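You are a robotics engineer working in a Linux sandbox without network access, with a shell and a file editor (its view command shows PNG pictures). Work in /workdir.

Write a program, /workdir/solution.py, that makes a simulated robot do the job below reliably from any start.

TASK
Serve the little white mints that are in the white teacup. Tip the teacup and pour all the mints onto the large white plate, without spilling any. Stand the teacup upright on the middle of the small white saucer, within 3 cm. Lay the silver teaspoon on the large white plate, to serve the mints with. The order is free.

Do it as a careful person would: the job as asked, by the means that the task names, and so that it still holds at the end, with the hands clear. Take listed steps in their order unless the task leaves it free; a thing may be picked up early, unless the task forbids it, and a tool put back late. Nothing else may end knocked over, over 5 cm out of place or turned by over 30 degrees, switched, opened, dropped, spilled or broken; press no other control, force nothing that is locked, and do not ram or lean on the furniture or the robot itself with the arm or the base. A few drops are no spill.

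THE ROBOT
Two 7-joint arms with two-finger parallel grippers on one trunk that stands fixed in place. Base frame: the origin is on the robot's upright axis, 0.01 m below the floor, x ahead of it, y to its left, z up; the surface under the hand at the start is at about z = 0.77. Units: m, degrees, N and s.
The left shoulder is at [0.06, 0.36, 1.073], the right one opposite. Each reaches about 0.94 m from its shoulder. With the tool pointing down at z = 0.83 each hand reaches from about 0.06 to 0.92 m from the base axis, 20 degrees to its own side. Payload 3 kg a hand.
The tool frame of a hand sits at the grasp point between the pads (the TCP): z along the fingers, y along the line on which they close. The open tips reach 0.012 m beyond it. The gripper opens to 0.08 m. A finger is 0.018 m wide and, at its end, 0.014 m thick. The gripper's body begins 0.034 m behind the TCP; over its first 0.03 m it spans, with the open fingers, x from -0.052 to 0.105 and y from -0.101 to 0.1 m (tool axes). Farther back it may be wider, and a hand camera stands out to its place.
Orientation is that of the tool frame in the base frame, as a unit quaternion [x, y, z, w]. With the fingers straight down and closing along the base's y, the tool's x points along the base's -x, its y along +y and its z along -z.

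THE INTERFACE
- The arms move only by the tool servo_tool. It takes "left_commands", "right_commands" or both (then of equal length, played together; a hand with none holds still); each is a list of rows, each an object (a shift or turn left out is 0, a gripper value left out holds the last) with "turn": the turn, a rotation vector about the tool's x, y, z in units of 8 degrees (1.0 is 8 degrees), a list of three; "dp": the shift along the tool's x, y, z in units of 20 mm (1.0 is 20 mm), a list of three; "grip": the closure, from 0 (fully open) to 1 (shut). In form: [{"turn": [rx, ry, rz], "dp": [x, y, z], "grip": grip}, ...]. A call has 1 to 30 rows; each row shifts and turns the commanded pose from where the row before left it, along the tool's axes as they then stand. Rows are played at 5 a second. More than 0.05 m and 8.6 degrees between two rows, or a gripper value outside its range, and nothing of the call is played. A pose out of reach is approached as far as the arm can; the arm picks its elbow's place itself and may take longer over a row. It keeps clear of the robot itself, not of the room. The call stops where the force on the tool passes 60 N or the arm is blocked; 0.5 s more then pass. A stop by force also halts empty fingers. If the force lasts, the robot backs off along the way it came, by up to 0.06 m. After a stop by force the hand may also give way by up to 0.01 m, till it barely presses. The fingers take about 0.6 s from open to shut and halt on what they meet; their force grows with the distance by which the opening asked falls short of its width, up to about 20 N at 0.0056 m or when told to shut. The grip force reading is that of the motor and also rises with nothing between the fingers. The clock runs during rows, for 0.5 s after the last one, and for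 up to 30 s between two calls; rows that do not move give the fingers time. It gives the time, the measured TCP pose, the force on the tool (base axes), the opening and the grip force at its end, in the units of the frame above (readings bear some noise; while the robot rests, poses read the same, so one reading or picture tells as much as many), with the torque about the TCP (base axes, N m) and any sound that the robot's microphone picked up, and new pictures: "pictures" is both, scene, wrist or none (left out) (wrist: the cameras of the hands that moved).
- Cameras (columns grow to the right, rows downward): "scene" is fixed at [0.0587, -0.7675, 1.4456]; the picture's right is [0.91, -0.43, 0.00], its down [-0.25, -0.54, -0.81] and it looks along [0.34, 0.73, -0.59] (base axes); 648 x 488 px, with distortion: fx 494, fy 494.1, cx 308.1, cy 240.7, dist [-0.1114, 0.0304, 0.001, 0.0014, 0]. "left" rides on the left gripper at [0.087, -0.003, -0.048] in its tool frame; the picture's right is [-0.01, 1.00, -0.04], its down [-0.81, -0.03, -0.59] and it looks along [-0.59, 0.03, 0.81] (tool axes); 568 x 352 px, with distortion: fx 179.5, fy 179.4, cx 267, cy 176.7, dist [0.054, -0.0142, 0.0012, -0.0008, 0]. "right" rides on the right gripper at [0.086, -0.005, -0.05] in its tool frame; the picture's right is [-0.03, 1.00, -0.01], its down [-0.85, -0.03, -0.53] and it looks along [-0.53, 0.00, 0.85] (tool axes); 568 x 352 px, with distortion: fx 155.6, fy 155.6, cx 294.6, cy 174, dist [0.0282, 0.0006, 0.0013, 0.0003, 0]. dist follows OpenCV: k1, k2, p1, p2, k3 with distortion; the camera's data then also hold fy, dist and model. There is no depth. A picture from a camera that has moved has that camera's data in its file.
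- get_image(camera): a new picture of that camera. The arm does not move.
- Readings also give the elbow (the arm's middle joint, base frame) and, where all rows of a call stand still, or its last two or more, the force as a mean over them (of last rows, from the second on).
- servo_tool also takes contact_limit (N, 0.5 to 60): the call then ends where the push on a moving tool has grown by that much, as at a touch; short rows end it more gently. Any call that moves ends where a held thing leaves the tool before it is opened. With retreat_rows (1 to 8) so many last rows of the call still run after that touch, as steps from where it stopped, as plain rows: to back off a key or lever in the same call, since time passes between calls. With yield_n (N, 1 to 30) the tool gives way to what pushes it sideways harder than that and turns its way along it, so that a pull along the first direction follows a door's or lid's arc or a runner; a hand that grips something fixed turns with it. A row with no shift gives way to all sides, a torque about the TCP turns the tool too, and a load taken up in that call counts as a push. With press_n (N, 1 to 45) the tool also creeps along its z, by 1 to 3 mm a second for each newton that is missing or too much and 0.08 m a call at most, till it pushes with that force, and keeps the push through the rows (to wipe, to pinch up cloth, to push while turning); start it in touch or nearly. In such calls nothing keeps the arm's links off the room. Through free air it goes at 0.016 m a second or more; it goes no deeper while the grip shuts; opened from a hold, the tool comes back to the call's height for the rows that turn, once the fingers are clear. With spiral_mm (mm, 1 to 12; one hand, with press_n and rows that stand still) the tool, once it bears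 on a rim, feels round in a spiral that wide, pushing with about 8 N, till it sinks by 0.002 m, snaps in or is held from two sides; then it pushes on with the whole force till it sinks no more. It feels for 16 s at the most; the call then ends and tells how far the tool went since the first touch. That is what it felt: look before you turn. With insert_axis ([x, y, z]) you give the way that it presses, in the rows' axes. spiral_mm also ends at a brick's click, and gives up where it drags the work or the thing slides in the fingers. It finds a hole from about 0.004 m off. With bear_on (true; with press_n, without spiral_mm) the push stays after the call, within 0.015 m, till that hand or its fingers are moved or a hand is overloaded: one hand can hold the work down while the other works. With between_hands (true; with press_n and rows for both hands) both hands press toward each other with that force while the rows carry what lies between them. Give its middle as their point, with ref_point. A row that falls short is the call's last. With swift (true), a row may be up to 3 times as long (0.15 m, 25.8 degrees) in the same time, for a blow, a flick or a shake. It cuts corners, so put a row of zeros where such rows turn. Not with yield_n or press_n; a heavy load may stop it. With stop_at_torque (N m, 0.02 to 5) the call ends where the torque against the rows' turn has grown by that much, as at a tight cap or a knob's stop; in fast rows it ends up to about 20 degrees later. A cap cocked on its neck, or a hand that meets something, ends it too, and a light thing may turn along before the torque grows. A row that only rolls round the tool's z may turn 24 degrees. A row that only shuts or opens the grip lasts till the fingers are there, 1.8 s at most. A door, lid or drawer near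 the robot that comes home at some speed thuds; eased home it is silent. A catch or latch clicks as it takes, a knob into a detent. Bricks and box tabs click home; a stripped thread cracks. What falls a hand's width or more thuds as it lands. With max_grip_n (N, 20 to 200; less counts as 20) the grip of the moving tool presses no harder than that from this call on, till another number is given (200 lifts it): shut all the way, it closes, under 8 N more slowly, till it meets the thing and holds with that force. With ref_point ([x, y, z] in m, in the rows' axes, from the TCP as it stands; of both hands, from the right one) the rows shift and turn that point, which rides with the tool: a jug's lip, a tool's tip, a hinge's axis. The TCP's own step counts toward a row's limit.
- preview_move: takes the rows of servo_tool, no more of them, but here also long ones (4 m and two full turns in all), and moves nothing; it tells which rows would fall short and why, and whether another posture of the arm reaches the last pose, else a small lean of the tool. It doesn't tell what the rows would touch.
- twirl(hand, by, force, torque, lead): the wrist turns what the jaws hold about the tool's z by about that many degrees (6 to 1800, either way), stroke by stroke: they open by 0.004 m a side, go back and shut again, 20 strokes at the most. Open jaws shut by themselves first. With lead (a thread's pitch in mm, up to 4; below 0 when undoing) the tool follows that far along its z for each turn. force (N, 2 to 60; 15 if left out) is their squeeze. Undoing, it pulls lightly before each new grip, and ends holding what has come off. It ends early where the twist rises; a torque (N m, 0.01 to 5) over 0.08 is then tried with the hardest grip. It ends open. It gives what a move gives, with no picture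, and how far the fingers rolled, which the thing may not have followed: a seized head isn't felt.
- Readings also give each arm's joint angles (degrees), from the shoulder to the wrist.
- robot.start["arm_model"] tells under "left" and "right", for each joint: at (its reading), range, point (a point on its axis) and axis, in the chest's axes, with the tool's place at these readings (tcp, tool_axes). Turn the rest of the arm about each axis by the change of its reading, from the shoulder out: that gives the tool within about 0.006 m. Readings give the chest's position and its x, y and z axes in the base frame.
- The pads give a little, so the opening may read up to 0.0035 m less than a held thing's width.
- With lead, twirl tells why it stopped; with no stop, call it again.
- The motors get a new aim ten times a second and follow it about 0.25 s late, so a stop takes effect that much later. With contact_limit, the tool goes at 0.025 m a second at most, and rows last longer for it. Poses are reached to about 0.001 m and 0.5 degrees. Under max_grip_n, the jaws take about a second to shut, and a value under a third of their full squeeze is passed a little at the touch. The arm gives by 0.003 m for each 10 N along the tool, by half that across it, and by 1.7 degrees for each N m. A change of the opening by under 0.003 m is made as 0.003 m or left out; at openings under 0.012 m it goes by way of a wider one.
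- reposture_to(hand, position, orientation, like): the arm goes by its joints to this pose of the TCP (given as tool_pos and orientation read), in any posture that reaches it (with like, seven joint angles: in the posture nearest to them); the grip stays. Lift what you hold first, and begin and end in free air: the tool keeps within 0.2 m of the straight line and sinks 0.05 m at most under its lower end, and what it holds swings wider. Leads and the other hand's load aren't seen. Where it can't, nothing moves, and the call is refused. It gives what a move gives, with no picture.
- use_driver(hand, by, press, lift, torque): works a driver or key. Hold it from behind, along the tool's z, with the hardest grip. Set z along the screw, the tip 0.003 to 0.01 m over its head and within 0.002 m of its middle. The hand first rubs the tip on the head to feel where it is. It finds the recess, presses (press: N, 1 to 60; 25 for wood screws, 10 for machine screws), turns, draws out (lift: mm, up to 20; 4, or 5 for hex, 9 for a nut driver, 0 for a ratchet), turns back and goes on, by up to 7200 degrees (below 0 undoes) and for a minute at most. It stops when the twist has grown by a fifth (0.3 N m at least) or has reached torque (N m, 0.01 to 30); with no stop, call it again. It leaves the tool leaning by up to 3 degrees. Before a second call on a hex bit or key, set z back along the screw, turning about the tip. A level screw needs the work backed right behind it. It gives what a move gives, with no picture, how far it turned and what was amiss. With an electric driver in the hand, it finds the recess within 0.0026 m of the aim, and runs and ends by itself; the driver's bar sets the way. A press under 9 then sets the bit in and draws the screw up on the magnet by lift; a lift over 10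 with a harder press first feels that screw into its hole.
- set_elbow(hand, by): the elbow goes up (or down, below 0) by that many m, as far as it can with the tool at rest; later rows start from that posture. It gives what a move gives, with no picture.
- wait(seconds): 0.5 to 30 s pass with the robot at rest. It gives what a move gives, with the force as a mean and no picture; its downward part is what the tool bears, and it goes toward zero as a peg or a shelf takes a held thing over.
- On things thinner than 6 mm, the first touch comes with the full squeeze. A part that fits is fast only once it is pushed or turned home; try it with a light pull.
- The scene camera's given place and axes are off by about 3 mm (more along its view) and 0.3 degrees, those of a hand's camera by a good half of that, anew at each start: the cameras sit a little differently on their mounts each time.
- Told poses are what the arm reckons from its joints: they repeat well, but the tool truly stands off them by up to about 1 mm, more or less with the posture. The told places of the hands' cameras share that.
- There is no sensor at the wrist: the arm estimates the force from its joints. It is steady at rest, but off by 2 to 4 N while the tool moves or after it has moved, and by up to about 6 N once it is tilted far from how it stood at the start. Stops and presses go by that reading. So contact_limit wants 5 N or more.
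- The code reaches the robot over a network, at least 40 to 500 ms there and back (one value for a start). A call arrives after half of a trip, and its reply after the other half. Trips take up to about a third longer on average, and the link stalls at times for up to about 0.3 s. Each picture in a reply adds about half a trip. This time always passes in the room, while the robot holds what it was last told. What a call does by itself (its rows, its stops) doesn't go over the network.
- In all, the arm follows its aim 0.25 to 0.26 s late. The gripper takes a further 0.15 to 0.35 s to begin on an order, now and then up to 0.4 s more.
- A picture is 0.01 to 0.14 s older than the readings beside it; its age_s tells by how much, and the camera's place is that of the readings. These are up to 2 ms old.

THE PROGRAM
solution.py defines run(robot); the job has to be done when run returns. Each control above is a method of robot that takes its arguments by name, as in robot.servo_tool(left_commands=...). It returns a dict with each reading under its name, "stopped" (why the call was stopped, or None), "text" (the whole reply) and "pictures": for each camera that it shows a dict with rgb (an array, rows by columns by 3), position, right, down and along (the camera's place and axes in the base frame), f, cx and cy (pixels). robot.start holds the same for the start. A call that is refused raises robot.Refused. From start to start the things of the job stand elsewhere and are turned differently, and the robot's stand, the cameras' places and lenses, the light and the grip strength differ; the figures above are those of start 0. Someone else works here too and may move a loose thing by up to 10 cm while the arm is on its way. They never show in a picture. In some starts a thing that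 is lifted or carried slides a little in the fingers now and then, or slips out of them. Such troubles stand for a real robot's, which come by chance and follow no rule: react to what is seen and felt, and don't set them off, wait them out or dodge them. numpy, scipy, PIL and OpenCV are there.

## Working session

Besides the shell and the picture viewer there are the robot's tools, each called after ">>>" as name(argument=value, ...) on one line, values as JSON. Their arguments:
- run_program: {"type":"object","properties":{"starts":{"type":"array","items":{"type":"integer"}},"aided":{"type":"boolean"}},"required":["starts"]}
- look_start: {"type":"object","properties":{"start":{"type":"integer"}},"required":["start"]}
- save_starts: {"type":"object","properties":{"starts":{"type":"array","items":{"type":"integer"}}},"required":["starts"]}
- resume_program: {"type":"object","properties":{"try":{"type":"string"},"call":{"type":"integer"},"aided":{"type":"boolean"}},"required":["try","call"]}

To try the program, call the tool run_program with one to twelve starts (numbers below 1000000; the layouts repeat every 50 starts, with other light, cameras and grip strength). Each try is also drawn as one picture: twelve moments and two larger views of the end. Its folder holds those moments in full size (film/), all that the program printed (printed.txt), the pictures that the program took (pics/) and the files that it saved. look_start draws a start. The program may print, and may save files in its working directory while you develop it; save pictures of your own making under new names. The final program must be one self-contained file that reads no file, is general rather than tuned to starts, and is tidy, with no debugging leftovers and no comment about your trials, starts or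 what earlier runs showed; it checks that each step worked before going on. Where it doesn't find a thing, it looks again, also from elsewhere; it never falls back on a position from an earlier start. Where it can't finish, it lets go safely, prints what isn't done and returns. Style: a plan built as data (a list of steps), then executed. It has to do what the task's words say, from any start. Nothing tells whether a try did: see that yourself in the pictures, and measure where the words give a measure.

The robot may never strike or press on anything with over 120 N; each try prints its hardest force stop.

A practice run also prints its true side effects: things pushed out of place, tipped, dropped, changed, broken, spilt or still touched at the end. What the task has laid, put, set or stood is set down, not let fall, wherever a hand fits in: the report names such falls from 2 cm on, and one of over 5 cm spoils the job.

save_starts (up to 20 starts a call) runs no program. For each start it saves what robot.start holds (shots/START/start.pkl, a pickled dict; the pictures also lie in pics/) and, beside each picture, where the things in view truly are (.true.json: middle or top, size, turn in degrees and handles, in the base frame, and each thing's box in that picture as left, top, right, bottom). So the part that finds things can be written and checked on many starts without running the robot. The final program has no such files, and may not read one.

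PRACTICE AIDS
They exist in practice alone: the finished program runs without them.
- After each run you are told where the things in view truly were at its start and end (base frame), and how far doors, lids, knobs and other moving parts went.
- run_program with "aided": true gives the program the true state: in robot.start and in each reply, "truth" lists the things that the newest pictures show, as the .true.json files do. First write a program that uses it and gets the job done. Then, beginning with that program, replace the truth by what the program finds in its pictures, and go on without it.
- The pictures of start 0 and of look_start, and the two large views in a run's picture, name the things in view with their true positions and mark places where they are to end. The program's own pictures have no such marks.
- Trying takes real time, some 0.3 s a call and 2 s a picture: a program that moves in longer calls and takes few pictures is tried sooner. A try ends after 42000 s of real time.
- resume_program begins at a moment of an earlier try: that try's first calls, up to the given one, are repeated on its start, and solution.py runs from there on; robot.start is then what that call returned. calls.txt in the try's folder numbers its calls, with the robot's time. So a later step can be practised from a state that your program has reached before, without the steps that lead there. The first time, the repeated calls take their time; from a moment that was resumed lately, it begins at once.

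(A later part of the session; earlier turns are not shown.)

View /workdir/tmp/a.jpg

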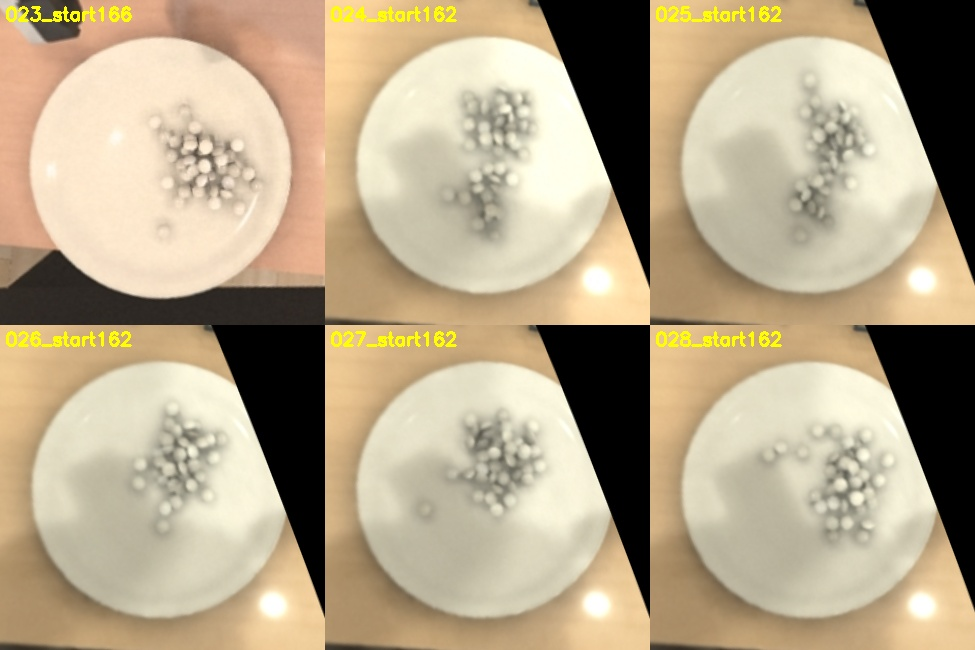

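```bash
cd /workdir && cat build.sh && wc -l src/*.py && ls dev runs 2>/dev/null | head -100
```

```text
#!/bin/sh
# usage: ./build.sh [tail.py]
cd /workdir; cat src/p*.py > dev/sol.py; cat src/p*.py $1 > solution.py
  105 src/p1_geometry.py
  131 src/p2_arm.py
  152 src/p3_vision.py
  199 src/p4_things.py
  100 src/p5_rig.py
  125 src/p6_room.py
  183 src/p7_choices.py
  352 src/p8_job.py
 1347 total
dev:
cam.py
data.py
e1.py
e2.py
ed.py
exp_collect.py
exp_pour.py
feas.py
heap.py
kin.py
lib0.py
mkf.py
mont.py
plate.py
rep.sh
show.py
sol.py
spy.py
t1.py
t10.py
t11.py
t12.py
t13.py
t14.py
t15.py
t16.py
t17.py
t18.py
t19.py
t2.py
t3.py
t4.py
t5.py
t6.py
t7.py
t8.py
t9.py
tail_a.py
tail_b.py
tail_c.py
tail_collect.py
tail_d.py
tail_e.py
tail_f0.py
truthmap.py
vis.py

runs:
002_start0
003_start1
004_start7
005_start7
006_start0
006_start1
006_start2
006_start3
006_start4
006_start5
006_start6
006_start7
006_start8
006_start9
007_start10
007_start11
007_start12
007_start13
007_start14
007_start15
007_start16
007_start17
007_start18
007_start19
008_start50
008_start52
008_start53
008_start56
008_start58
008_start59
008_start61
008_start62
008_start63
008_start64
008_start68
008_start69
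009_start100
009_start107
010_start100
011_start100
011_start101
011_start102
011_start103
011_start106
011_start109
011_start111
011_start114
012_start111
013_start111
014_start107
015_start105
```

```bash
cd /workdir && cat src/p1*.py src/p2*.py src/p3*.py
```

```text
"""Serve the mints: pour them from the teacup onto the plate, stand the cup on the
saucer and lay the teaspoon on the plate.

Poses are 4 x 4 matrices in the base frame; lengths are in m and angles in degrees.
"""
import contextlib
import functools
import itertools
from collections import namedtuple

import cv2
import numpy as np
from numpy.linalg import inv, norm
from scipy import ndimage, optimize
from scipy.spatial.transform import Rotation


# ---------------------------------------------------------------- geometry

def unit(v):
    return v / np.maximum(norm(v, axis=-1, keepdims=True), 1e-9)


def dot(a, b):
    return (a * b).sum(-1)


def wrap(angle):
    return (angle + 180) % 360 - 180


def heading(angle):
    """Level unit vector(s) at this bearing."""
    a = np.radians(angle)
    return np.stack([np.cos(a), np.sin(a), np.zeros_like(a)], -1)


def bearing(v):
    return np.degrees(np.arctan2(v[..., 1], v[..., 0]))


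def gap(a, b):
    """Distance between places as seen from above."""
    return norm(np.asarray(a)[..., :2] - np.asarray(b)[..., :2], axis=-1)


def shift(x=0.0, y=0.0, z=0.0):
    pose = np.eye(4)
    pose[:3, 3] = x, y, z
    return pose


def turn(axis, angle):
    i, j = {"x": (1, 2), "y": (2, 0), "z": (0, 1)}[axis]
    c, s, _ = heading(angle)
    pose = np.eye(4)
    pose[[i, i, j, j], [i, j, i, j]] = c, -s, s, c
    return pose


def pose_of(place, rotation):
    pose = shift(*place)
    pose[:3, :3] = rotation.as_matrix()
    return pose


def at_height(poses, z):
    poses = np.array(poses)
    poses[..., 2, 3] = z
    return poses


def raised(poses, *rises):
    """Each pose at several heights above itself."""
    return np.stack([shift(z=rise) @ poses for rise in rises], -3)


def carried(poses, points):
    """Where points that ride with a pose (or with each of many poses) lie."""
    return points @ np.swapaxes(poses[..., :3, :3], -1, -2) + poses[..., None, :3, 3]


def angle_between(a, b):
    return np.degrees(Rotation.from_matrix(a[:3, :3].T @ b[:3, :3]).magnitude())


def box(xs, ys, zs, spacing=1.0):
    """Points on the faces of a box."""
    ticks = [np.linspace(a, b, int(np.ceil(abs(b - a) / spacing)) + 1) for a, b in (xs, ys, zs)]
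    points = np.stack(np.meshgrid(*ticks, indexing="ij"), -1)
    outer = np.ones(points.shape[:3], bool)
    outer[1:-1, 1:-1, 1:-1] = False
    return points[outer]


def in_parts(items, size):
    return [items[first:first + size] for first in range(0, len(items), size)]


def lathe(profile, count=24):
    """Points on circles about z, one circle for each (radius, z)."""
    around = heading(np.arange(count) * 360 / count)
    return np.vstack([around * radius + [0, 0, z] for radius, z in profile])


# ---------------------------------------------------------------- the arm and its hand

HANDS = ("left", "right")
DOWN = turn("y", 180)
UPPER_ARM, FOREARM, ELBOW_OFFSET, WRIST_OFFSET, TOOL_LENGTH = 0.316, 0.384, 0.0825, 0.088, 0.207
FULL_OPENING, FINGERTIP, FOREARM_RADIUS = 0.08, 0.012, 0.06

HAND_BODY = np.vstack([
    box((-0.019, 0.019), (-0.102, 0.102), (-0.06, -0.034), 0.013),
    box((-0.027, 0.027), (-0.102, 0.102), (-0.11, -0.075), 0.03),
    box((-0.054, -0.03), (-0.018, 0.018), (-0.08, -0.041), 0.02),      # block on the back
    box((-0.03, 0.03), (0.05, 0.095), (-0.15, -0.11), 0.03),           # tab on the wrist
    lathe([(0.045, -z) for z in np.arange(0.105, 0.3, 0.032)], 12),    # wrist
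])
PALM = box((-0.022, 0.022), (-0.105, 0.105), (-0.05, -0.032))
CAMERA_BODY = box((-0.016, 0.016), (-0.014, 0.014), (-0.028, 0.0), 0.016)


def finger_blocks(opening):
    """Corners of the pad and of the shank of both fingers."""
    y = opening / 2
    pad = box((-0.01, 0.01), (y, y + 0.014), (-0.007, FINGERTIP))
    shank = np.vstack([box((-0.011, 0.011), (y + 0.002, y + 0.015), (-0.004, -0.004)),
                       box((-0.013, 0.013), (y + 0.005, y + 0.029), (-0.035, -0.035))])
    return [block * [1, side, 1] for side in (1, -1) for block in (pad, shank)]


class Arm:
    """The kinematics of one arm with its elbow on top, and the shape of its hand."""

    def __init__(self, name, start, tool, picture):
        model = start["arm_model"][name]
        self.name = name
        self.inward = -1 if name == "left" else 1
        self.shoulder = np.add(start["chest position"], model["point"][0])
        self.other_shoulder = self.shoulder * [1, -1, 1]
        self.limits = np.array(model["range"], float)
        camera = shift(*picture["position"])
        camera[:3, :3] = Rotation.from_matrix(
            np.transpose([picture["right"], picture["down"], picture["along"]])).as_matrix()
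        self.camera = inv(tool) @ camera
        self.body = np.vstack([HAND_BODY, carried(self.camera, CAMERA_BODY)])

    def bearing_to(self, place):
        return bearing(np.asarray(place)[..., :2] - self.shoulder[:2])

    def posture(self, poses):
        """Joint angles for tool poses, and the wrist's place as seen from the shoulder."""
        along = poses[..., :3, 2]
        flange = poses[..., :3, 3] - TOOL_LENGTH * along - self.shoulder
        upper, fore = np.hypot(UPPER_ARM, ELBOW_OFFSET), np.hypot(FOREARM, ELBOW_OFFSET)
        wrist = flange - WRIST_OFFSET * heading(bearing(flange))
        for _ in range(16):
            span = norm(wrist, axis=-1)
            rise = np.arcsin(wrist[..., 2] / span)
            at_wrist = np.arccos(np.clip((span**2 + fore**2 - upper**2) / (2 * span * fore), -1, 1))
            pitch = rise - at_wrist - np.arctan2(ELBOW_OFFSET, FOREARM)
            forearm = heading(bearing(wrist)) * np.cos(pitch)[..., None]
            forearm[..., 2] = np.sin(pitch)
            offset = unit(forearm - along * dot(forearm, along)[..., None])
            wrist = (wrist + flange - WRIST_OFFSET * offset) / 2
        at_shoulder = np.arccos(np.clip((span**2 + upper**2 - fore**2) / (2 * span * upper), -1, 1))
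        lift = rise + at_shoulder + np.arctan2(ELBOW_OFFSET, UPPER_ARM)
        elbow_axis, wrist_axis = heading(bearing(wrist) + 90), unit(np.cross(forearm, along))

        def twist(a, b, axis):
            return self.inward * np.degrees(np.arctan2(dot(np.cross(a, b), axis), dot(a, b)))

        middle = self.limits[6].mean()
        joints = [self.inward * bearing(wrist), 90 - np.degrees(lift), np.zeros_like(span),
                  np.degrees(lift - pitch), twist(elbow_axis, wrist_axis, forearm),
                  np.degrees(np.arccos(np.clip(dot(forearm, along), -1, 1))),
                  wrap(twist(wrist_axis, poses[..., :3, 1], along) - middle) + middle]
        return np.stack(joints, -1), wrist

    def ease(self, poses):
        """About how many degrees each pose keeps from a joint's stop, a straight wrist, a folded
        or stretched elbow and the other arm's shoulder; below 0 it is out of the arm's range."""
        joints, wrist = self.posture(poses)
        stops = 1.5 * (np.minimum(joints - self.limits[:, 0], self.limits[:, 1] - joints).min(-1) - 4)
        stretch = (0.708 - norm(wrist, axis=-1)) * 500
        apart = (gap(poses[..., :3, 3] - 0.28 * poses[..., :3, 2], self.other_shoulder) - 0.2) * 300
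        return np.min([stops, stretch, apart, 159 - joints[..., 3], joints[..., 5] - 10], 0)

    def elbow_height(self, pose):
        cos, sin, _ = heading(self.posture(pose)[0][1])
        return self.shoulder[2] + UPPER_ARM * cos - ELBOW_OFFSET * sin

    def forearm(self, poses):
        """The middles of balls that cover the wrist and the forearm."""
        joints, wrist = self.posture(poses)
        pitch = np.radians(90 - joints[..., 1] - joints[..., 3])[..., None]
        along = heading(bearing(wrist)) * np.cos(pitch) + [0, 0, 1] * np.sin(pitch)
        return np.stack([self.shoulder + wrist - back * along + aside * heading(bearing(wrist) + 90)
                         for back in (0, 0.07, 0.14) for aside in (-0.05, 0, 0.05)], -2)

    def unwind(self, pose):
        """A pose as place, yaw and lean, with the yaw counted as the last joint has to turn."""
        along = pose[:3, 2]
        lean = unit(np.cross([0, 0, -1], along)) * np.arccos(np.clip(-along[2], -1, 1))
        yaw = bearing(Rotation.from_rotvec(-lean).apply(pose[:3, 1])) - 90
        joints, _ = self.posture(pose)
        by_joints = self.inward * (joints[0] - joints[6])
        yaw = by_joints + wrap(yaw - by_joints)
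        return np.r_[pose[:3, 3], yaw, np.degrees(lean @ turn("z", yaw)[:3, :3])]

    def route(self, stations, step=0.035, swing=7.5):
        """Poses in small steps from the first station through all the others."""
        marks = [self.unwind(pose) for pose in stations]
        poses = []
        for a, b in zip(marks, marks[1:]):
            count = max(norm((b - a)[:3]) / step, norm((b - a)[3:]) / swing, 1)
            for mark in np.linspace(a, b, int(np.ceil(count)) + 1)[1:]:
                lean = pose_of((0, 0, 0), Rotation.from_rotvec(mark[4:], degrees=True))
                poses.append(shift(*mark[:3]) @ turn("z", mark[3]) @ lean @ DOWN)
        return np.array(poses)

    def looking_from(self, eye):
        """The tool pose that has the camera look down from this place, or from the nearest
        one in reach. Far out, the hand is turned round so that the camera leads."""
        wanted = max(gap(eye, self.shoulder), 0.3)
        yaw, tilts = (90, (-10, -20, -30, 0)) if wanted > 0.6 else (-90, (5, 12, 20, 28))
        for distance in np.arange(wanted, 0.29, -0.01):
            for tilt in tilts:
                pose = (shift(*self.shoulder[:2], eye[2]) @ turn("z", self.bearing_to(eye)) @ shift(distance)
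                        @ turn("y", -tilt) @ turn("z", yaw) @ DOWN @ inv(self.camera))
                if self.ease(pose) > 12:
                    return pose
        return pose


# ---------------------------------------------------------------- pictures

def blur(image, sigma):
    return cv2.GaussianBlur(image, (0, 0), sigma)


def doubled(angle):
    """A direction (in radians) as a vector that is the same for both of its senses."""
    return np.stack([np.cos(2 * angle), np.sin(2 * angle)], -1).astype(np.float32)


class Grid:
    """A level raster; rows run along x and columns along y."""

    def __init__(self, low, high, step=0.002):
        self.low, self.step = np.array(low[:2], float), step
        self.shape = tuple(int(n) for n in np.ceil((np.array(high[:2]) - self.low) / step))
        self.places = self.low + np.moveaxis(np.indices(self.shape), 0, -1) * step

    @classmethod
    def around(cls, place, reach, step=0.002):
        return cls(np.array(place[:2]) - reach, np.array(place[:2]) + reach, step)

    def cells(self, places):
        return np.round((places[..., :2] - self.low) / self.step).clip(-1, self.shape).astype(np.int16)

    def peaks(self, score, apart, least):
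        """The places and scores of the local bests, the best one first."""
        tops = (score == ndimage.maximum_filter(score, int(2 * apart / self.step))) & (score > least)
        return [(self.places[tops][i], score[tops][i]) for i in np.argsort(-score[tops])]


class View:
    """A picture freed of its distortion, with its edges; `hidden` lists solids to mask out."""

    def __init__(self, picture, hidden=(), zoom=1.5):
        self.eye = np.array(picture["position"], float)
        self.axes = np.array([picture["right"], picture["down"], picture["along"]], float)
        lens = np.array([[picture["f"], 0, picture["cx"]],
                         [0, picture.get("fy", picture["f"]), picture["cy"]], [0, 0, 1]])
        self.lens = np.diag([zoom, zoom, 1]) @ lens
        rows, columns = picture["rgb"].shape[:2]
        u, v = cv2.initUndistortRectifyMap(lens, np.array(picture.get("dist", [0] * 5), float), None, self.lens,
                                           (int(columns * zoom), int(rows * zoom)), cv2.CV_32FC1)
        rgb = cv2.remap(blur(np.float32(picture["rgb"]), 0.45 / zoom), u, v, cv2.INTER_CUBIC,
                        borderMode=cv2.BORDER_REPLICATE)
        light = np.log(rgb.clip(0, 255) + np.float32(20))
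        self.grey = light.mean(2)
        self.valid = ((u > 1) & (v > 1) & (u < columns - 2) & (v < rows - 2)).astype(np.uint8)
        for points in hidden:
            cv2.fillConvexPoly(self.valid, cv2.convexHull(self.project(points).astype(np.int32)), 0)
        self.edges, self.level_edges = self.find_edges(light)

    def find_edges(self, light):
        """Thin edges of brightness or colour: with their directions in the picture, and with
        those they would have as level lines. A third layer says how much each pixel counts."""
        layers = np.dstack([blur(self.grey, 1.0), 1.4 * blur(light[..., 0] - light[..., 2], 1.6),
                            2 * blur(light[..., 1] - self.grey, 1.6)])
        du, dv = cv2.Sobel(layers, cv2.CV_32F, 1, 0) / 8, cv2.Sobel(layers, cv2.CV_32F, 0, 1) / 8
        a, b = (du * du - dv * dv).sum(2), (2 * du * dv).sum(2)
        slope, angle = np.sqrt(np.hypot(a, b)), np.arctan2(b, a) / 2
        du, dv = np.cos(angle), np.sin(angle)
        v, u = np.indices(slope.shape, np.float32)
        beside = np.maximum(*(cv2.remap(slope, u + k * du, v + k * dv, cv2.INTER_LINEAR) for k in (-1, 1)))
        grain = max(3.5 * np.median(slope), 0.008)
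        strength = ((slope >= beside) * self.valid * slope**2 / (slope**2 + grain**2))[..., None]
        x, y = (u - self.lens[0, 2]) / self.lens[0, 0], (v - self.lens[1, 2]) / self.lens[1, 1]
        across = np.radians(bearing(np.dstack([du, dv, -du * x - dv * y]) @ self.axes))
        weight = self.valid * self.steepness(np.dstack([x, y, np.ones_like(x)]) @ self.axes)
        level = 2.8 * blur(strength * doubled(across), 1.2) * weight[..., None]
        return (np.dstack([2.8 * blur(strength * doubled(angle), 1.2), self.valid]).astype(np.float32),
                np.dstack([level, weight]).astype(np.float32))

    @staticmethod
    def steepness(rays):
        """Rays from above count in full, grazing ones hardly."""
        return np.clip((-unit(rays)[..., 2] - 0.5) / 0.35, 0.02, 1)

    def project(self, points):
        seen = (points - self.eye) @ (self.lens @ self.axes).T
        return np.where(seen[..., 2:] > 0.005, seen[..., :2] / np.maximum(seen[..., 2:], 0.005), -99)

    def sample(self, image, points):
        pixels = self.project(points).astype(np.float32).reshape(-1, points.shape[-2], 2)
        return cv2.remap(image, pixels, None, cv2.INTER_LINEAR).reshape(*points.shape[:-1], -1)

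    def onto(self, image, grid, z):
        """The image as it would lie on a level plane."""
        corner = np.r_[grid.low, z] - self.eye
        mapping = self.lens @ self.axes @ np.c_[[0, grid.step, 0], [grid.step, 0, 0], corner]
        return cv2.warpPerspective(image, mapping, grid.shape[::-1],
                                   flags=cv2.INTER_LINEAR | cv2.WARP_INVERSE_MAP)


def level_edges(views, grid, z, doubt=1.0):
    """The edges on which the views agree for a level plane. `doubt` damps what few views see."""
    total = sum(view.onto(view.level_edges, grid, z) for view in views)
    return total[..., :2] / (total[..., 2:] + doubt)


def ring(radius, z=0.0, count=72):
    """An outline is a pair: points, and points a little further along it."""
    angles = np.arange(count) * 360 / count
    return np.array([radius * heading(angles + ahead) + [0, 0, z] for ahead in (0, 0.5)])


def line(a, b, count):
    points = np.linspace(a, b, count)
    return np.array([points, points + 0.01 * np.subtract(b, a)])


def correlate(edges, grid, outline):
    """How well a level outline matches the edges, for each place of its origin."""
    half = int(np.abs(outline[0, :, :2]).max() / grid.step) + 4
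    kernel = np.zeros((2 * half + 1, 2 * half + 1, 2), np.float32)
    cells = np.round(outline[0, :, :2] / grid.step).astype(int) + half
    np.add.at(kernel, tuple(cells.T), -doubled(np.radians(bearing(outline[1] - outline[0]))) / len(cells))
    kernel = blur(kernel, 0.6)
    return sum(cv2.filter2D(edges[..., k], -1, kernel[..., k], borderType=cv2.BORDER_CONSTANT) for k in (0, 1))


def silhouette(view, points, count=60):
    """The outline that a convex solid shows to a view."""
    pixels = view.project(points).astype(np.float32)
    corners = cv2.convexHull(pixels, returnPoints=False)[:, 0]
    corners = np.r_[corners, corners[0]]
    lengths = np.r_[0, np.cumsum(norm(np.diff(pixels[corners], axis=0), axis=1))]
    marks = (np.arange(count) + [[0], [0.1]]) * lengths[-1] / count
    return np.stack([np.interp(marks, lengths, values) for values in points[corners].T], -1)


def support(views, outline, from_above=True):
    """How well the views' edges bear out an outline in space: about 0 if not, up to 1."""
    agreed = counted = 0
    for view in views:
        pixels = view.project(outline)
        found = view.sample(view.edges, outline[0])
        weight = view.steepness(outline[0] - view.eye) if from_above else 1
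        agreed -= dot(weight, dot(found[..., :2], doubled(np.radians(bearing(pixels[1] - pixels[0])))))
        counted += dot(weight, found[..., 2])
    return agreed / np.maximum(counted, outline.shape[-2] / 2)


def refine(score, guess, steps):
    """The values near a guess with the best score, and that score."""
    guess, steps = np.array(guess, float), np.array(steps)
    best = optimize.minimize(
        lambda k: -score(*(guess + k * steps)), np.zeros(len(steps)), method="Nelder-Mead",
        options={"initial_simplex": np.eye(len(steps) + 1)[:, 1:], "xatol": 0.05, "fatol": 1e-3})
    return guess + best.x * steps, -best.fun
```

```bash
cd /workdir && cat src/p4*.py src/p5*.py src/p6*.py
```

```text
# ---------------------------------------------------------------- the things on the table

TABLE = Grid((0.16, -0.74), (1.08, 0.62))
TABLE_HEIGHTS = np.arange(0.735, 0.795, 0.003)

# Round things: the circles (radius, height) by which each is known, and its solid shape.
ROUND_THINGS = {
    "plate": ([(0.1, 0.019)], [(0.1, 0.02)]),
    "saucer": ([(0.0745, 0.019)], [(0.075, 0.02)]),
    "cup": ([(0.0415, 0.062), (0.0415, 0.062), (0.0415, 0.033)], [(0.043, 0.062)]),
    "mug": ([(0.037, 0.093), (0.037, 0.093), (0.037, 0.002)], [(0.04, 0.096)]),
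    "tumbler": ([(0.0385, 0.09), (0.0385, 0.09), (0.0355, 0.002)], [(0.04, 0.094)]),
    "timer": ([(0.028, 0.006), (0.0175, 0.021), (0.0265, 0.116)], [(0.029, 0.13)]),
    "sugar bowl": ([(0.046, 0.03), (0.0385, 0.066), (0.0085, 0.087)],
                   [(0.045, 0.052), (0.04, 0.07), (0.028, 0.08), (0.01, 0.095)]),
    "teapot": ([(0.0715, 0.052), (0.061, 0.099), (0.043, 0.114)],
               [(0.071, 0.085), (0.06, 0.11), (0.044, 0.13), (0.012, 0.15)]),
}
SIZES = (0.95, 0.975, 1.0, 1.025, 1.05)
DISHES = ("plate", "saucer")
CUP_PROFILE = [(0.0205, 0.0), (0.029, 0.012), (0.036, 0.022), (0.0402, 0.034), (0.043, 0.062)]
CUP_RADIUS, CUP_HEIGHT = CUP_PROFILE[-1]
CUP_BODY = lathe(CUP_PROFILE)
CUP_HANDLE = np.array([(0.047, 0, 0.054), (0.056, 0, 0.054), (0.065, 0, 0.045), (0.065, 0, 0.032),
                       (0.053, 0, 0.023)])
PLATE_FLOOR, DISH_RIM = 0.007, 0.02
LEVELS = (0, PLATE_FLOOR)    # a thing stands on the table or in a dish
LEEWAY = 0.011    # a thing that seems this far off may not have moved at all

# The spoon lies along x with its bowl ahead. Stem: (x, half width, height).
SPOON_STEM = np.array([(-0.069, 0.0035, 0.003), (-0.04, 0.004, 0.005), (0.018, 0.0022, 0.013)])
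SPOON_BOWL = ring(1.0, count=40) * [0.023, 0.0145, 0] + [0.046, 0, 0.012]
SPOON_SIDES = np.hstack([line(a * [1, side, 1], b * [1, side, 1], int((b - a)[0] / 0.003))
                         for a, b in zip(SPOON_STEM, SPOON_STEM[1:]) for side in (1, -1)])
SPOON_OUTLINE = np.hstack([SPOON_SIDES, SPOON_BOWL])


class Scan:
    """What a set of views shows on one part of the table."""

    def __init__(self, views, grid, table, doubt=1.0):
        self.views, self.grid, self.table, self.doubt = views, grid, table, doubt
        self.layers = {}

    def edges(self, height):
        if height not in self.layers:
            self.layers[height] = level_edges(self.views, self.grid, self.table + height, self.doubt)
        return self.layers[height]

    def match(self, kind, size=1.0):
        return np.mean([correlate(self.edges(z), self.grid, ring(radius * size, count=200))
                        for radius, z in ROUND_THINGS[kind][0]], 0)

    def round_things(self):
        """(kind, place, size, score) of the round things, the clearest first."""
        guesses = []
        for kind, size in itertools.product(ROUND_THINGS, SIZES):
            score = self.match(kind, size) * (1 - 3 * abs(size - 1))
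            least = 0.1 if kind == "teapot" else 0.14
            guesses += [(kind, place, size, value) for place, value in self.grid.peaks(score, 0.03, least)]
        found = []
        for kind, place, size, score in sorted(guesses, key=lambda guess: -guess[3]):
            if all(gap(place, other[1]) > 0.85 * (radius_of(kind) + radius_of(other[0]))
                   or "cup" in (kind, other[0]) and {kind, other[0]} & {"plate", "saucer"} for other in found):
                found.append((kind, place, size, score))
        return found

    def spoon(self):
        """The pose of the likeliest spoon, and its score."""
        edges = self.edges(0.008)
        busy = blur(norm(edges, axis=-1), 2)
        beyond = np.hstack([line((-0.11, side, 0), (-0.08, side, 0), 12) for side in (0.0035, -0.0035)])
        found = []
        for yaw in range(0, 360, 4):
            stem, bowl, tail = (np.maximum(correlate(edges, self.grid, carried(turn("z", yaw), outline)), 0)
                                for outline in (SPOON_SIDES, SPOON_BOWL, beyond))
            flanks = sum(np.roll(busy, -np.round(point[:2] / self.grid.step).astype(int), (0, 1))
                         for point in carried(turn("z", yaw), box((-0.05, -0.01), (-0.017, 0.017), (0, 0))))
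            score = np.sqrt(stem * bowl) - tail / 4 - flanks / 8
            place = self.grid.places.reshape(-1, 2)[score.argmax()]
            found.append((shift(*place, self.table) @ turn("z", yaw), score.max()))
        return max(found, key=lambda spoon: spoon[1])

    def heights(self):
        """The top of whatever stands on each place, where at least three of the views put
        one of their edges there."""
        levels = np.arange(0, 0.16, 0.004)
        volume = np.zeros((len(levels), *self.grid.shape, 2), np.float16)
        for layer, z in zip(volume, levels):
            layer[:] = blur(level_edges(self.views, self.grid, self.table + z, 2.0), 0.7)
        votes = np.zeros(volume.shape[:3], np.uint8)
        for view in self.views:
            v, u = np.nonzero(norm(view.level_edges[..., :2], axis=-1) > 0.3)
            rays = np.c_[u, v, np.ones(len(u))] @ inv(view.lens @ view.axes).T
            cells = np.stack([self.grid.cells(view.eye + rays / rays[:, 2:] * (self.table + z - view.eye[2]))
                              for z in levels], 1)
            inside = ((cells >= 0) & (cells < self.grid.shape)).all((1, 2))
            cells, own = cells[inside], unit(view.level_edges[v[inside], u[inside], :2])
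            score = dot(volume[np.arange(len(levels)), cells[..., 0], cells[..., 1]], own[:, None])
            best = score.argmax(1)
            rival = np.where(abs(np.arange(len(levels)) - best[:, None]) > 3, score, 0).max(1)
            sure = np.nonzero(score.max(1) > np.maximum(0.16, 1.25 * rival))[0]
            hits = np.zeros_like(votes)
            hits[(best[sure], *cells[sure, best[sure]].T)] = 1
            votes += ndimage.maximum_filter(hits, (2, 2, 2))
        return ((votes >= 3) * levels[:, None, None].astype(np.float32)).max(0)


def radius_of(kind):
    return ROUND_THINGS[kind][1][0][0]


def fit_rim(views, kind, place, table, size=1.0):
    """The middle of a round thing's foot, its size against the catalogue's, and the score."""
    radius, height = ROUND_THINGS[kind][0][0]
    widths = (-0.0014, 0.0014) if kind == "cup" else (0,)

    def score(x, y, z, r):
        return support(views, np.hstack([ring(r + width, height, 48) for width in widths]) + [x, y, z])

    (x, y, z, r), value = refine(score, (*place[:2], table, radius * size), (0.0015, 0.0015, 0.002, 0.001))
    return np.array([x, y, z]), r / radius, value


def fit_spoon(views, pose):
    """The spoon's pose, refined, and the score."""
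    def placed(x, y, yaw):
        return pose @ shift(x, y) @ turn("z", yaw)

    best, score = refine(lambda *values: support(views, carried(placed(*values), SPOON_OUTLINE)),
                         (0, 0, 0), (0.002, 0.0015, 2))
    return placed(*best), score


def handle_bearing(views, foot):
    """Which way the cup's handle points."""
    sides = np.hstack([line(a + [0, side, 0], b + [0, side, 0], 5)
                       for a, b in zip(CUP_HANDLE, CUP_HANDLE[1:]) for side in (0.005, -0.005)])
    bearings = np.arange(-180, 180, 2)
    scores = [support(views, carried(shift(*foot) @ turn("z", b), sides)) for b in bearings]
    return bearings[np.argmax(scores)]


def find(kind, scans):
    """The pose of one of the job's things in the scan that shows it best, or None if none does."""
    if kind == "spoon":
        pose, score = max((scan.spoon() for scan in scans), key=lambda found: found[1])
        return fit_spoon(scans[0].views, pose)[0] if score > 0.19 else None
    scores = np.array([np.max([scan.match(kind, size) for size in SIZES], 0) for scan in scans])
    if scores.max() < 0.22:
        return None
    level, *cell = np.unravel_index(scores.argmax(), scores.shape)
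    scan = scans[level]
    foot = fit_rim(scan.views, kind, scan.grid.places[tuple(cell)], scan.table)[0]
    return shift(*foot) @ turn("z", handle_bearing(scan.views, foot) if kind == "cup" else 0)


def offset_seen(view, kind, pose):
    """How far from its pose a close view shows a thing; None if the view has the place but not the thing."""
    if kind == "cup":
        outline = silhouette(view, carried(pose, CUP_BODY))
    else:
        outline = carried(pose, SPOON_OUTLINE if kind == "spoon" else ring(*ROUND_THINGS[kind][0][0]))
    if view.sample(view.valid, outline[0]).mean() < 0.3:
        return np.zeros(3)
    steps = np.arange(-0.111, 0.112, 0.003) if kind in DISHES else np.arange(-0.04, 0.041, 0.002)
    offsets = np.array(list(itertools.product(steps, steps, (-0.0045, -0.0015, 0.0015, 0.0045))))
    scores = np.concatenate([support([view], outline[:, None] + some[:, None], from_above=False)
                             for some in in_parts(offsets, 2000)])
    scores[gap(offsets, (0, 0)) > LEEWAY] *= 0.8
    return offsets[scores.argmax()] if scores.max() > 0.22 else None


def fit_cup(view, pose_for, spans):
    """The values within their spans whose pose of the cup a close view bears out best, and the score."""
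    def misfit(values):
        return -support([view], silhouette(view, carried(pose_for(*values), CUP_BODY)), from_above=False)

    fit = optimize.differential_evolution(misfit, spans, maxiter=50, seed=0, polish=False)
    return fit.x, -fit.fun


def find_mints(views, middle, radius):
    """The places of the small bright spots that the views show within a circle."""
    grid, spots, width = Grid.around(middle, radius + 0.012, 0.001), [], 2.6
    for view in views:
        light = view.onto(view.grey, grid, middle[2])
        xx, xy, yy = (ndimage.gaussian_filter(light - light.mean(), width, order) * width**2
                      for order in ((2, 0), (1, 1), (0, 2)))
        spots.append(-(xx + yy) / 2 - np.hypot((xx - yy) / 2, xy))
    peaks = grid.peaks(np.median(spots, 0) * (gap(grid.places, middle) < radius), 0.004, 0.018)
    return np.reshape([place for place, _ in peaks], (-1, 2))


def table_height(views):
    """The height at which the rims of the two dishes come out sharpest."""
    return max(TABLE_HEIGHTS, key=lambda z: sum(map(np.max, map(Scan(views, TABLE, z).match, DISHES))))


# ---------------------------------------------------------------- the robot

class Trouble(Exception):
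    """A step did not work out."""


class Rig:
    """Moves the hands through absolute poses and takes pictures."""

    def __init__(self, robot):
        self.robot = robot
        self.readings = robot.start
        self.arms = {name: Arm(name, robot.start, self.pose(name), robot.start["pictures"][name])
                     for name in HANDS}

    def pose(self, hand):
        return pose_of(self.readings[hand + "_tool_pos"],
                       Rotation.from_quat(self.readings[hand + "_orientation"]))

    def opening(self, hand):
        return self.readings[hand + "_opening"]

    def is_at(self, hand, pose):
        now = self.pose(hand)
        return norm(now[:3, 3] - pose[:3, 3]) < 0.008 and angle_between(now, pose) < 3

    def rows(self, hand, poses):
        rows, before = [], self.pose(hand)
        for pose in poses:
            step = inv(before) @ pose
            rows.append({"dp": (step[:3, 3] / 0.02).tolist(),
                         "turn": (Rotation.from_matrix(step[:3, :3]).as_rotvec(degrees=True) / 8).tolist()})
            before = pose
        return rows

    def play(self, rows_by_hand, **options):
        """Plays rows for one or both hands; tells why they were stopped, if they were."""
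        count = max(map(len, rows_by_hand.values()))
        for first in range(0, count, 30):
            commands = {hand + "_commands": (rows + [{}] * (count - len(rows)))[first:first + 30]
                        for hand, rows in rows_by_hand.items()}
            self.readings = self.robot.servo_tool(**commands, **options)
            if self.readings["stopped"]:
                break
        return self.readings["stopped"]

    def follow(self, hand, poses, **options):
        """Takes the tool through closely spaced poses and checks that it got there."""
        for part in in_parts(poses, 30):
            reason = self.play({hand: self.rows(hand, part)}, **options)
            if reason or not self.is_at(hand, part[-1]):
                raise Trouble(reason or f"the {hand} hand fell short of its aim")

    def raise_elbow(self, hand):
        """Brings an elbow that has drifted aside back on top, where the plans count on it."""
        sunk = self.arms[hand].elbow_height(self.pose(hand)) - self.readings[hand + "_elbow"][2]
        if sunk > 0.02:
            with contextlib.suppress(self.robot.Refused):
                self.readings = self.robot.set_elbow(hand=hand, by=float(sunk))

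    def untwist(self, hand):
        """In free air: undoes a twist that the upper arm has gathered."""
        if abs(self.readings[hand + "_joint angles"][2]) > 25:
            with contextlib.suppress(self.robot.Refused):
                self.readings = self.robot.reposture_to(
                    hand=hand, position=self.readings[hand + "_tool_pos"],
                    orientation=self.readings[hand + "_orientation"],
                    like=self.arms[hand].posture(self.pose(hand))[0].tolist())

    def move(self, hand, *stations, step=0.03, swing=6.5, **options):
        self.follow(hand, self.arms[hand].route([self.pose(hand), *stations], step, swing), **options)

    def lift(self, hand, by, step=0.01):
        self.move(hand, shift(z=by) @ self.pose(hand), step=step)

    def feel_down(self, hand, pose):
        """Goes slowly toward a pose; tells whether a touch stopped the tool on the way."""
        way = self.arms[hand].route([self.pose(hand), pose], step=0.0015)
        return bool(self.play({hand: self.rows(hand, way)}, contact_limit=6))

    def touch_down(self, hand, pose, slack):
        """Lowers the tool until it bears on something, within `slack` of the pose's height."""
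        for _ in range(3):
            if not self.feel_down(hand, shift(z=-slack) @ pose):
                raise Trouble("nothing was felt under the hand")
            if self.pose(hand)[2, 3] < pose[2, 3] + slack:
                return
        raise Trouble("something is in the way under the hand")

    def grip(self, hand, opening):
        if abs(self.opening(hand) - opening) > 0.002:
            self.play({hand: [{"grip": 1 - min(opening / FULL_OPENING, 1)}, {}, {}]})

    def view(self, hand, load=None, **options):
        """A new view from a hand's camera, without the hand itself and the points of its load."""
        solids = [PALM, *finger_blocks(self.opening(hand)), *([] if load is None else [load])]
        picture = self.robot.get_image(camera=hand)["pictures"][hand]
        return View(picture, [carried(self.pose(hand), points) for points in solids], **options)


# ---------------------------------------------------------------- free space

# The things of the job as upright cylinders (radius, height), and the two that are carried as points.
BULK = {"plate": (0.102, 0.026), "saucer": (0.077, 0.026), "cup": (0.07, 0.063), "spoon": (0.072, 0.015)}
SHAPES = {
    "cup": np.vstack([CUP_BODY, CUP_HANDLE + [0.005, 0, 0]]),
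    "spoon": np.vstack([SPOON_SIDES[0, ::3], SPOON_BOWL[0, ::3], [(0.046, 0, 0)]]),
}
CARRY_HEIGHT = 0.026
BLOCKED = 100.0    # the cost of a pose that can't be taken


def obstacle_heights(scan, round_things, places):
    """The height of what has to stay where it is, for each place of the scan."""
    heights, cells = scan.heights(), scan.grid.places
    heights[heights < 0.014] = 0
    for kind, place, size, _ in round_things:
        if kind not in BULK:
            heights[gap(cells, place) < radius_of(kind) * size + 0.01] = 0
    for kind in (*DISHES, "cup"):
        heights[gap(cells, places[kind][:3, 3]) < BULK[kind][0] + 0.015] = 0
    for point in carried(places["spoon"], SHAPES["spoon"]):
        heights[(gap(cells, point) < 0.015) & (heights < 0.04)] = 0
    patches, _ = ndimage.label(ndimage.binary_dilation(heights > 0, iterations=3))
    heights[np.bincount(patches.ravel(), (heights > 0).ravel())[patches] < 20] = 0
    for kind, place, size, _ in round_things:
        for radius, top in ROUND_THINGS[kind][1] if kind not in BULK else ():
            heights = np.maximum(heights, top * (gap(cells, place) < radius * size))
    return heights


class Room:
    """Knows where things are, and which poses and paths are in easy reach and clear of them."""

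    CELL = np.array([2 * TABLE.step, 2 * TABLE.step, 0.005])

    def __init__(self, table, places, heights):
        self.table, self.places = table, {}
        for kind, pose in places.items():
            self.put(kind, pose)
        self.mints = {kind: np.zeros((0, 2)) for kind in ("cup", "plate")}
        self.origin = np.r_[TABLE.low, table]
        free = np.arange(0.002, 0.25, self.CELL[2]) > heights[::2, ::2, None]
        self.distance = ndimage.distance_transform_edt(free, self.CELL).astype(np.float32) - 0.001

    def put(self, kind, pose):
        """Notes where a thing stands, level on the table or in a dish."""
        in_dish = kind not in DISHES and any(gap(pose[:3, 3], self.places[dish][:3, 3]) < BULK[dish][0]
                                             for dish in DISHES)
        self.places[kind] = shift(*pose[:2, 3], self.table + LEVELS[in_dish]) @ turn("z", bearing(pose[:3, 0]))

    def clearance(self, points, ignore):
        cells = np.clip(np.rint((points - self.origin) / self.CELL), 0, np.array(self.distance.shape) - 1)
        clear = self.distance[tuple(np.moveaxis(cells.astype(int), -1, 0))]
        for kind in self.places.keys() - set(ignore):
            foot, (radius, height) = self.places[kind][:3, 3], BULK[kind]
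            clear = np.minimum(clear, np.maximum(gap(points, foot) - radius, points[..., 2] - foot[2] - height))
        return clear.min(-1)

    def comfort(self, arm, poses, opening=0.0, load=None, ignore=(), slack=0):
        """How safely the hand, with the points of its load, can take each pose: 1 with room
        to spare, and below 0 not at all."""
        points = np.vstack([arm.body, *finger_blocks(opening), *([] if load is None else [load])])
        flat = np.reshape(poses, (-1, 4, 4))
        comfort = np.minimum((arm.ease(flat) + slack) / 12, 1)
        reached = np.nonzero(comfort > 0)[0]
        for some in np.array_split(reached, len(reached) // 500 + 1):
            placed = carried(flat[some], points)
            clear = np.minimum(self.clearance(placed, ignore),
                               self.clearance(arm.forearm(flat[some]), ignore) - FOREARM_RADIUS)
            above = placed[:, :len(arm.body), 2].min(1) - self.table
            comfort[some] = np.min([comfort[some], (clear - 0.003) / 0.018, (above - 0.005) / 0.004], 0)
        return comfort.reshape(np.shape(poses)[:-2])

    def path(self, arm, start, goal, opening, load=None, ignore=()):
        """Closely spaced poses of a clear way. An empty hand keeps high; a load is carried
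        low over the table, and not nearer to its edge than the things stand."""
        if load is None:
            cruise, front = max(start[2, 3], goal[2, 3], self.table + 0.16), -np.inf
        else:
            cruise = goal[2, 3] - carried(goal, load)[:, 2].min() + self.table + CARRY_HEIGHT
            front = min(place[0, 3] for place in self.places.values())
        slack = max(5, 2 - arm.ease(start))
        direct, middle = arm.route([start, start, goal]), (start[:3, 3] + goal[:3, 3]) / 2
        detours = [np.zeros(3)] + [far * heading(b) for far in (0.1, 0.2) for b in range(0, 360, 45)]
        least, best = BLOCKED / 2, None
        for detour, share in itertools.product(detours, (0.5, 0, 1)):
            extra = norm(detour) + abs(share - 0.5) / 10
            if extra + 0.05 > least:
                break
            via = direct[round(share * (len(direct) - 1))].copy()
            via[:3, 3] = middle + detour
            route = arm.route([start, start, via, goal], 0.02, 5)
            cost, way = over_the_top(route, cruise,
                                     lambda poses: self.comfort(arm, poses, opening, load, ignore, slack))
            cost += extra + np.maximum(front - route[:, 0, 3], 0).sum()
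            if cost < least:
                least, best = cost, way
        if best is None:
            raise Trouble(f"the {arm.name} hand has no clear way")
        return best


def over_the_top(route, cruise, comfort_of):
    """The cost and the poses of the best way along a route, with steps up and down where they pay."""
    first, last = route[[0, -1], 2, 3]
    levels = np.union1d(np.arange(min(first, last, cruise), max(first, last, cruise + 0.17), 0.013),
                        (first, last, cruise))
    poses = np.stack([at_height(route, z) for z in levels], 1)
    comfort = comfort_of(poses)
    comfort[0, levels >= first] -= min(comfort[0, levels == first].item() - 0.1, 0)
    costs = np.where(comfort > 0, 0.03 / np.maximum(comfort, 0.03) - 0.03, BLOCKED) + 0.2 * abs(levels - cruise)
    total, came_from = np.where(levels == first, 0, np.inf), []
    for cost in costs:
        climb = np.cumsum(cost + 1e-4) - cost / 2
        totals = (total + cost)[:, None] + abs(climb - climb[:, None])
        total = totals.min(0)
        came_from.append(totals.argmin(0))
    level, way = np.searchsorted(levels, last), []
    for column, before in zip(poses[::-1], came_from[::-1]):
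        way.extend(column[np.linspace(level, before[level], abs(level - before[level]) + 1, dtype=int)])
        level = before[level]
    return total[levels == last].item(), np.array(way[-2::-1])
```

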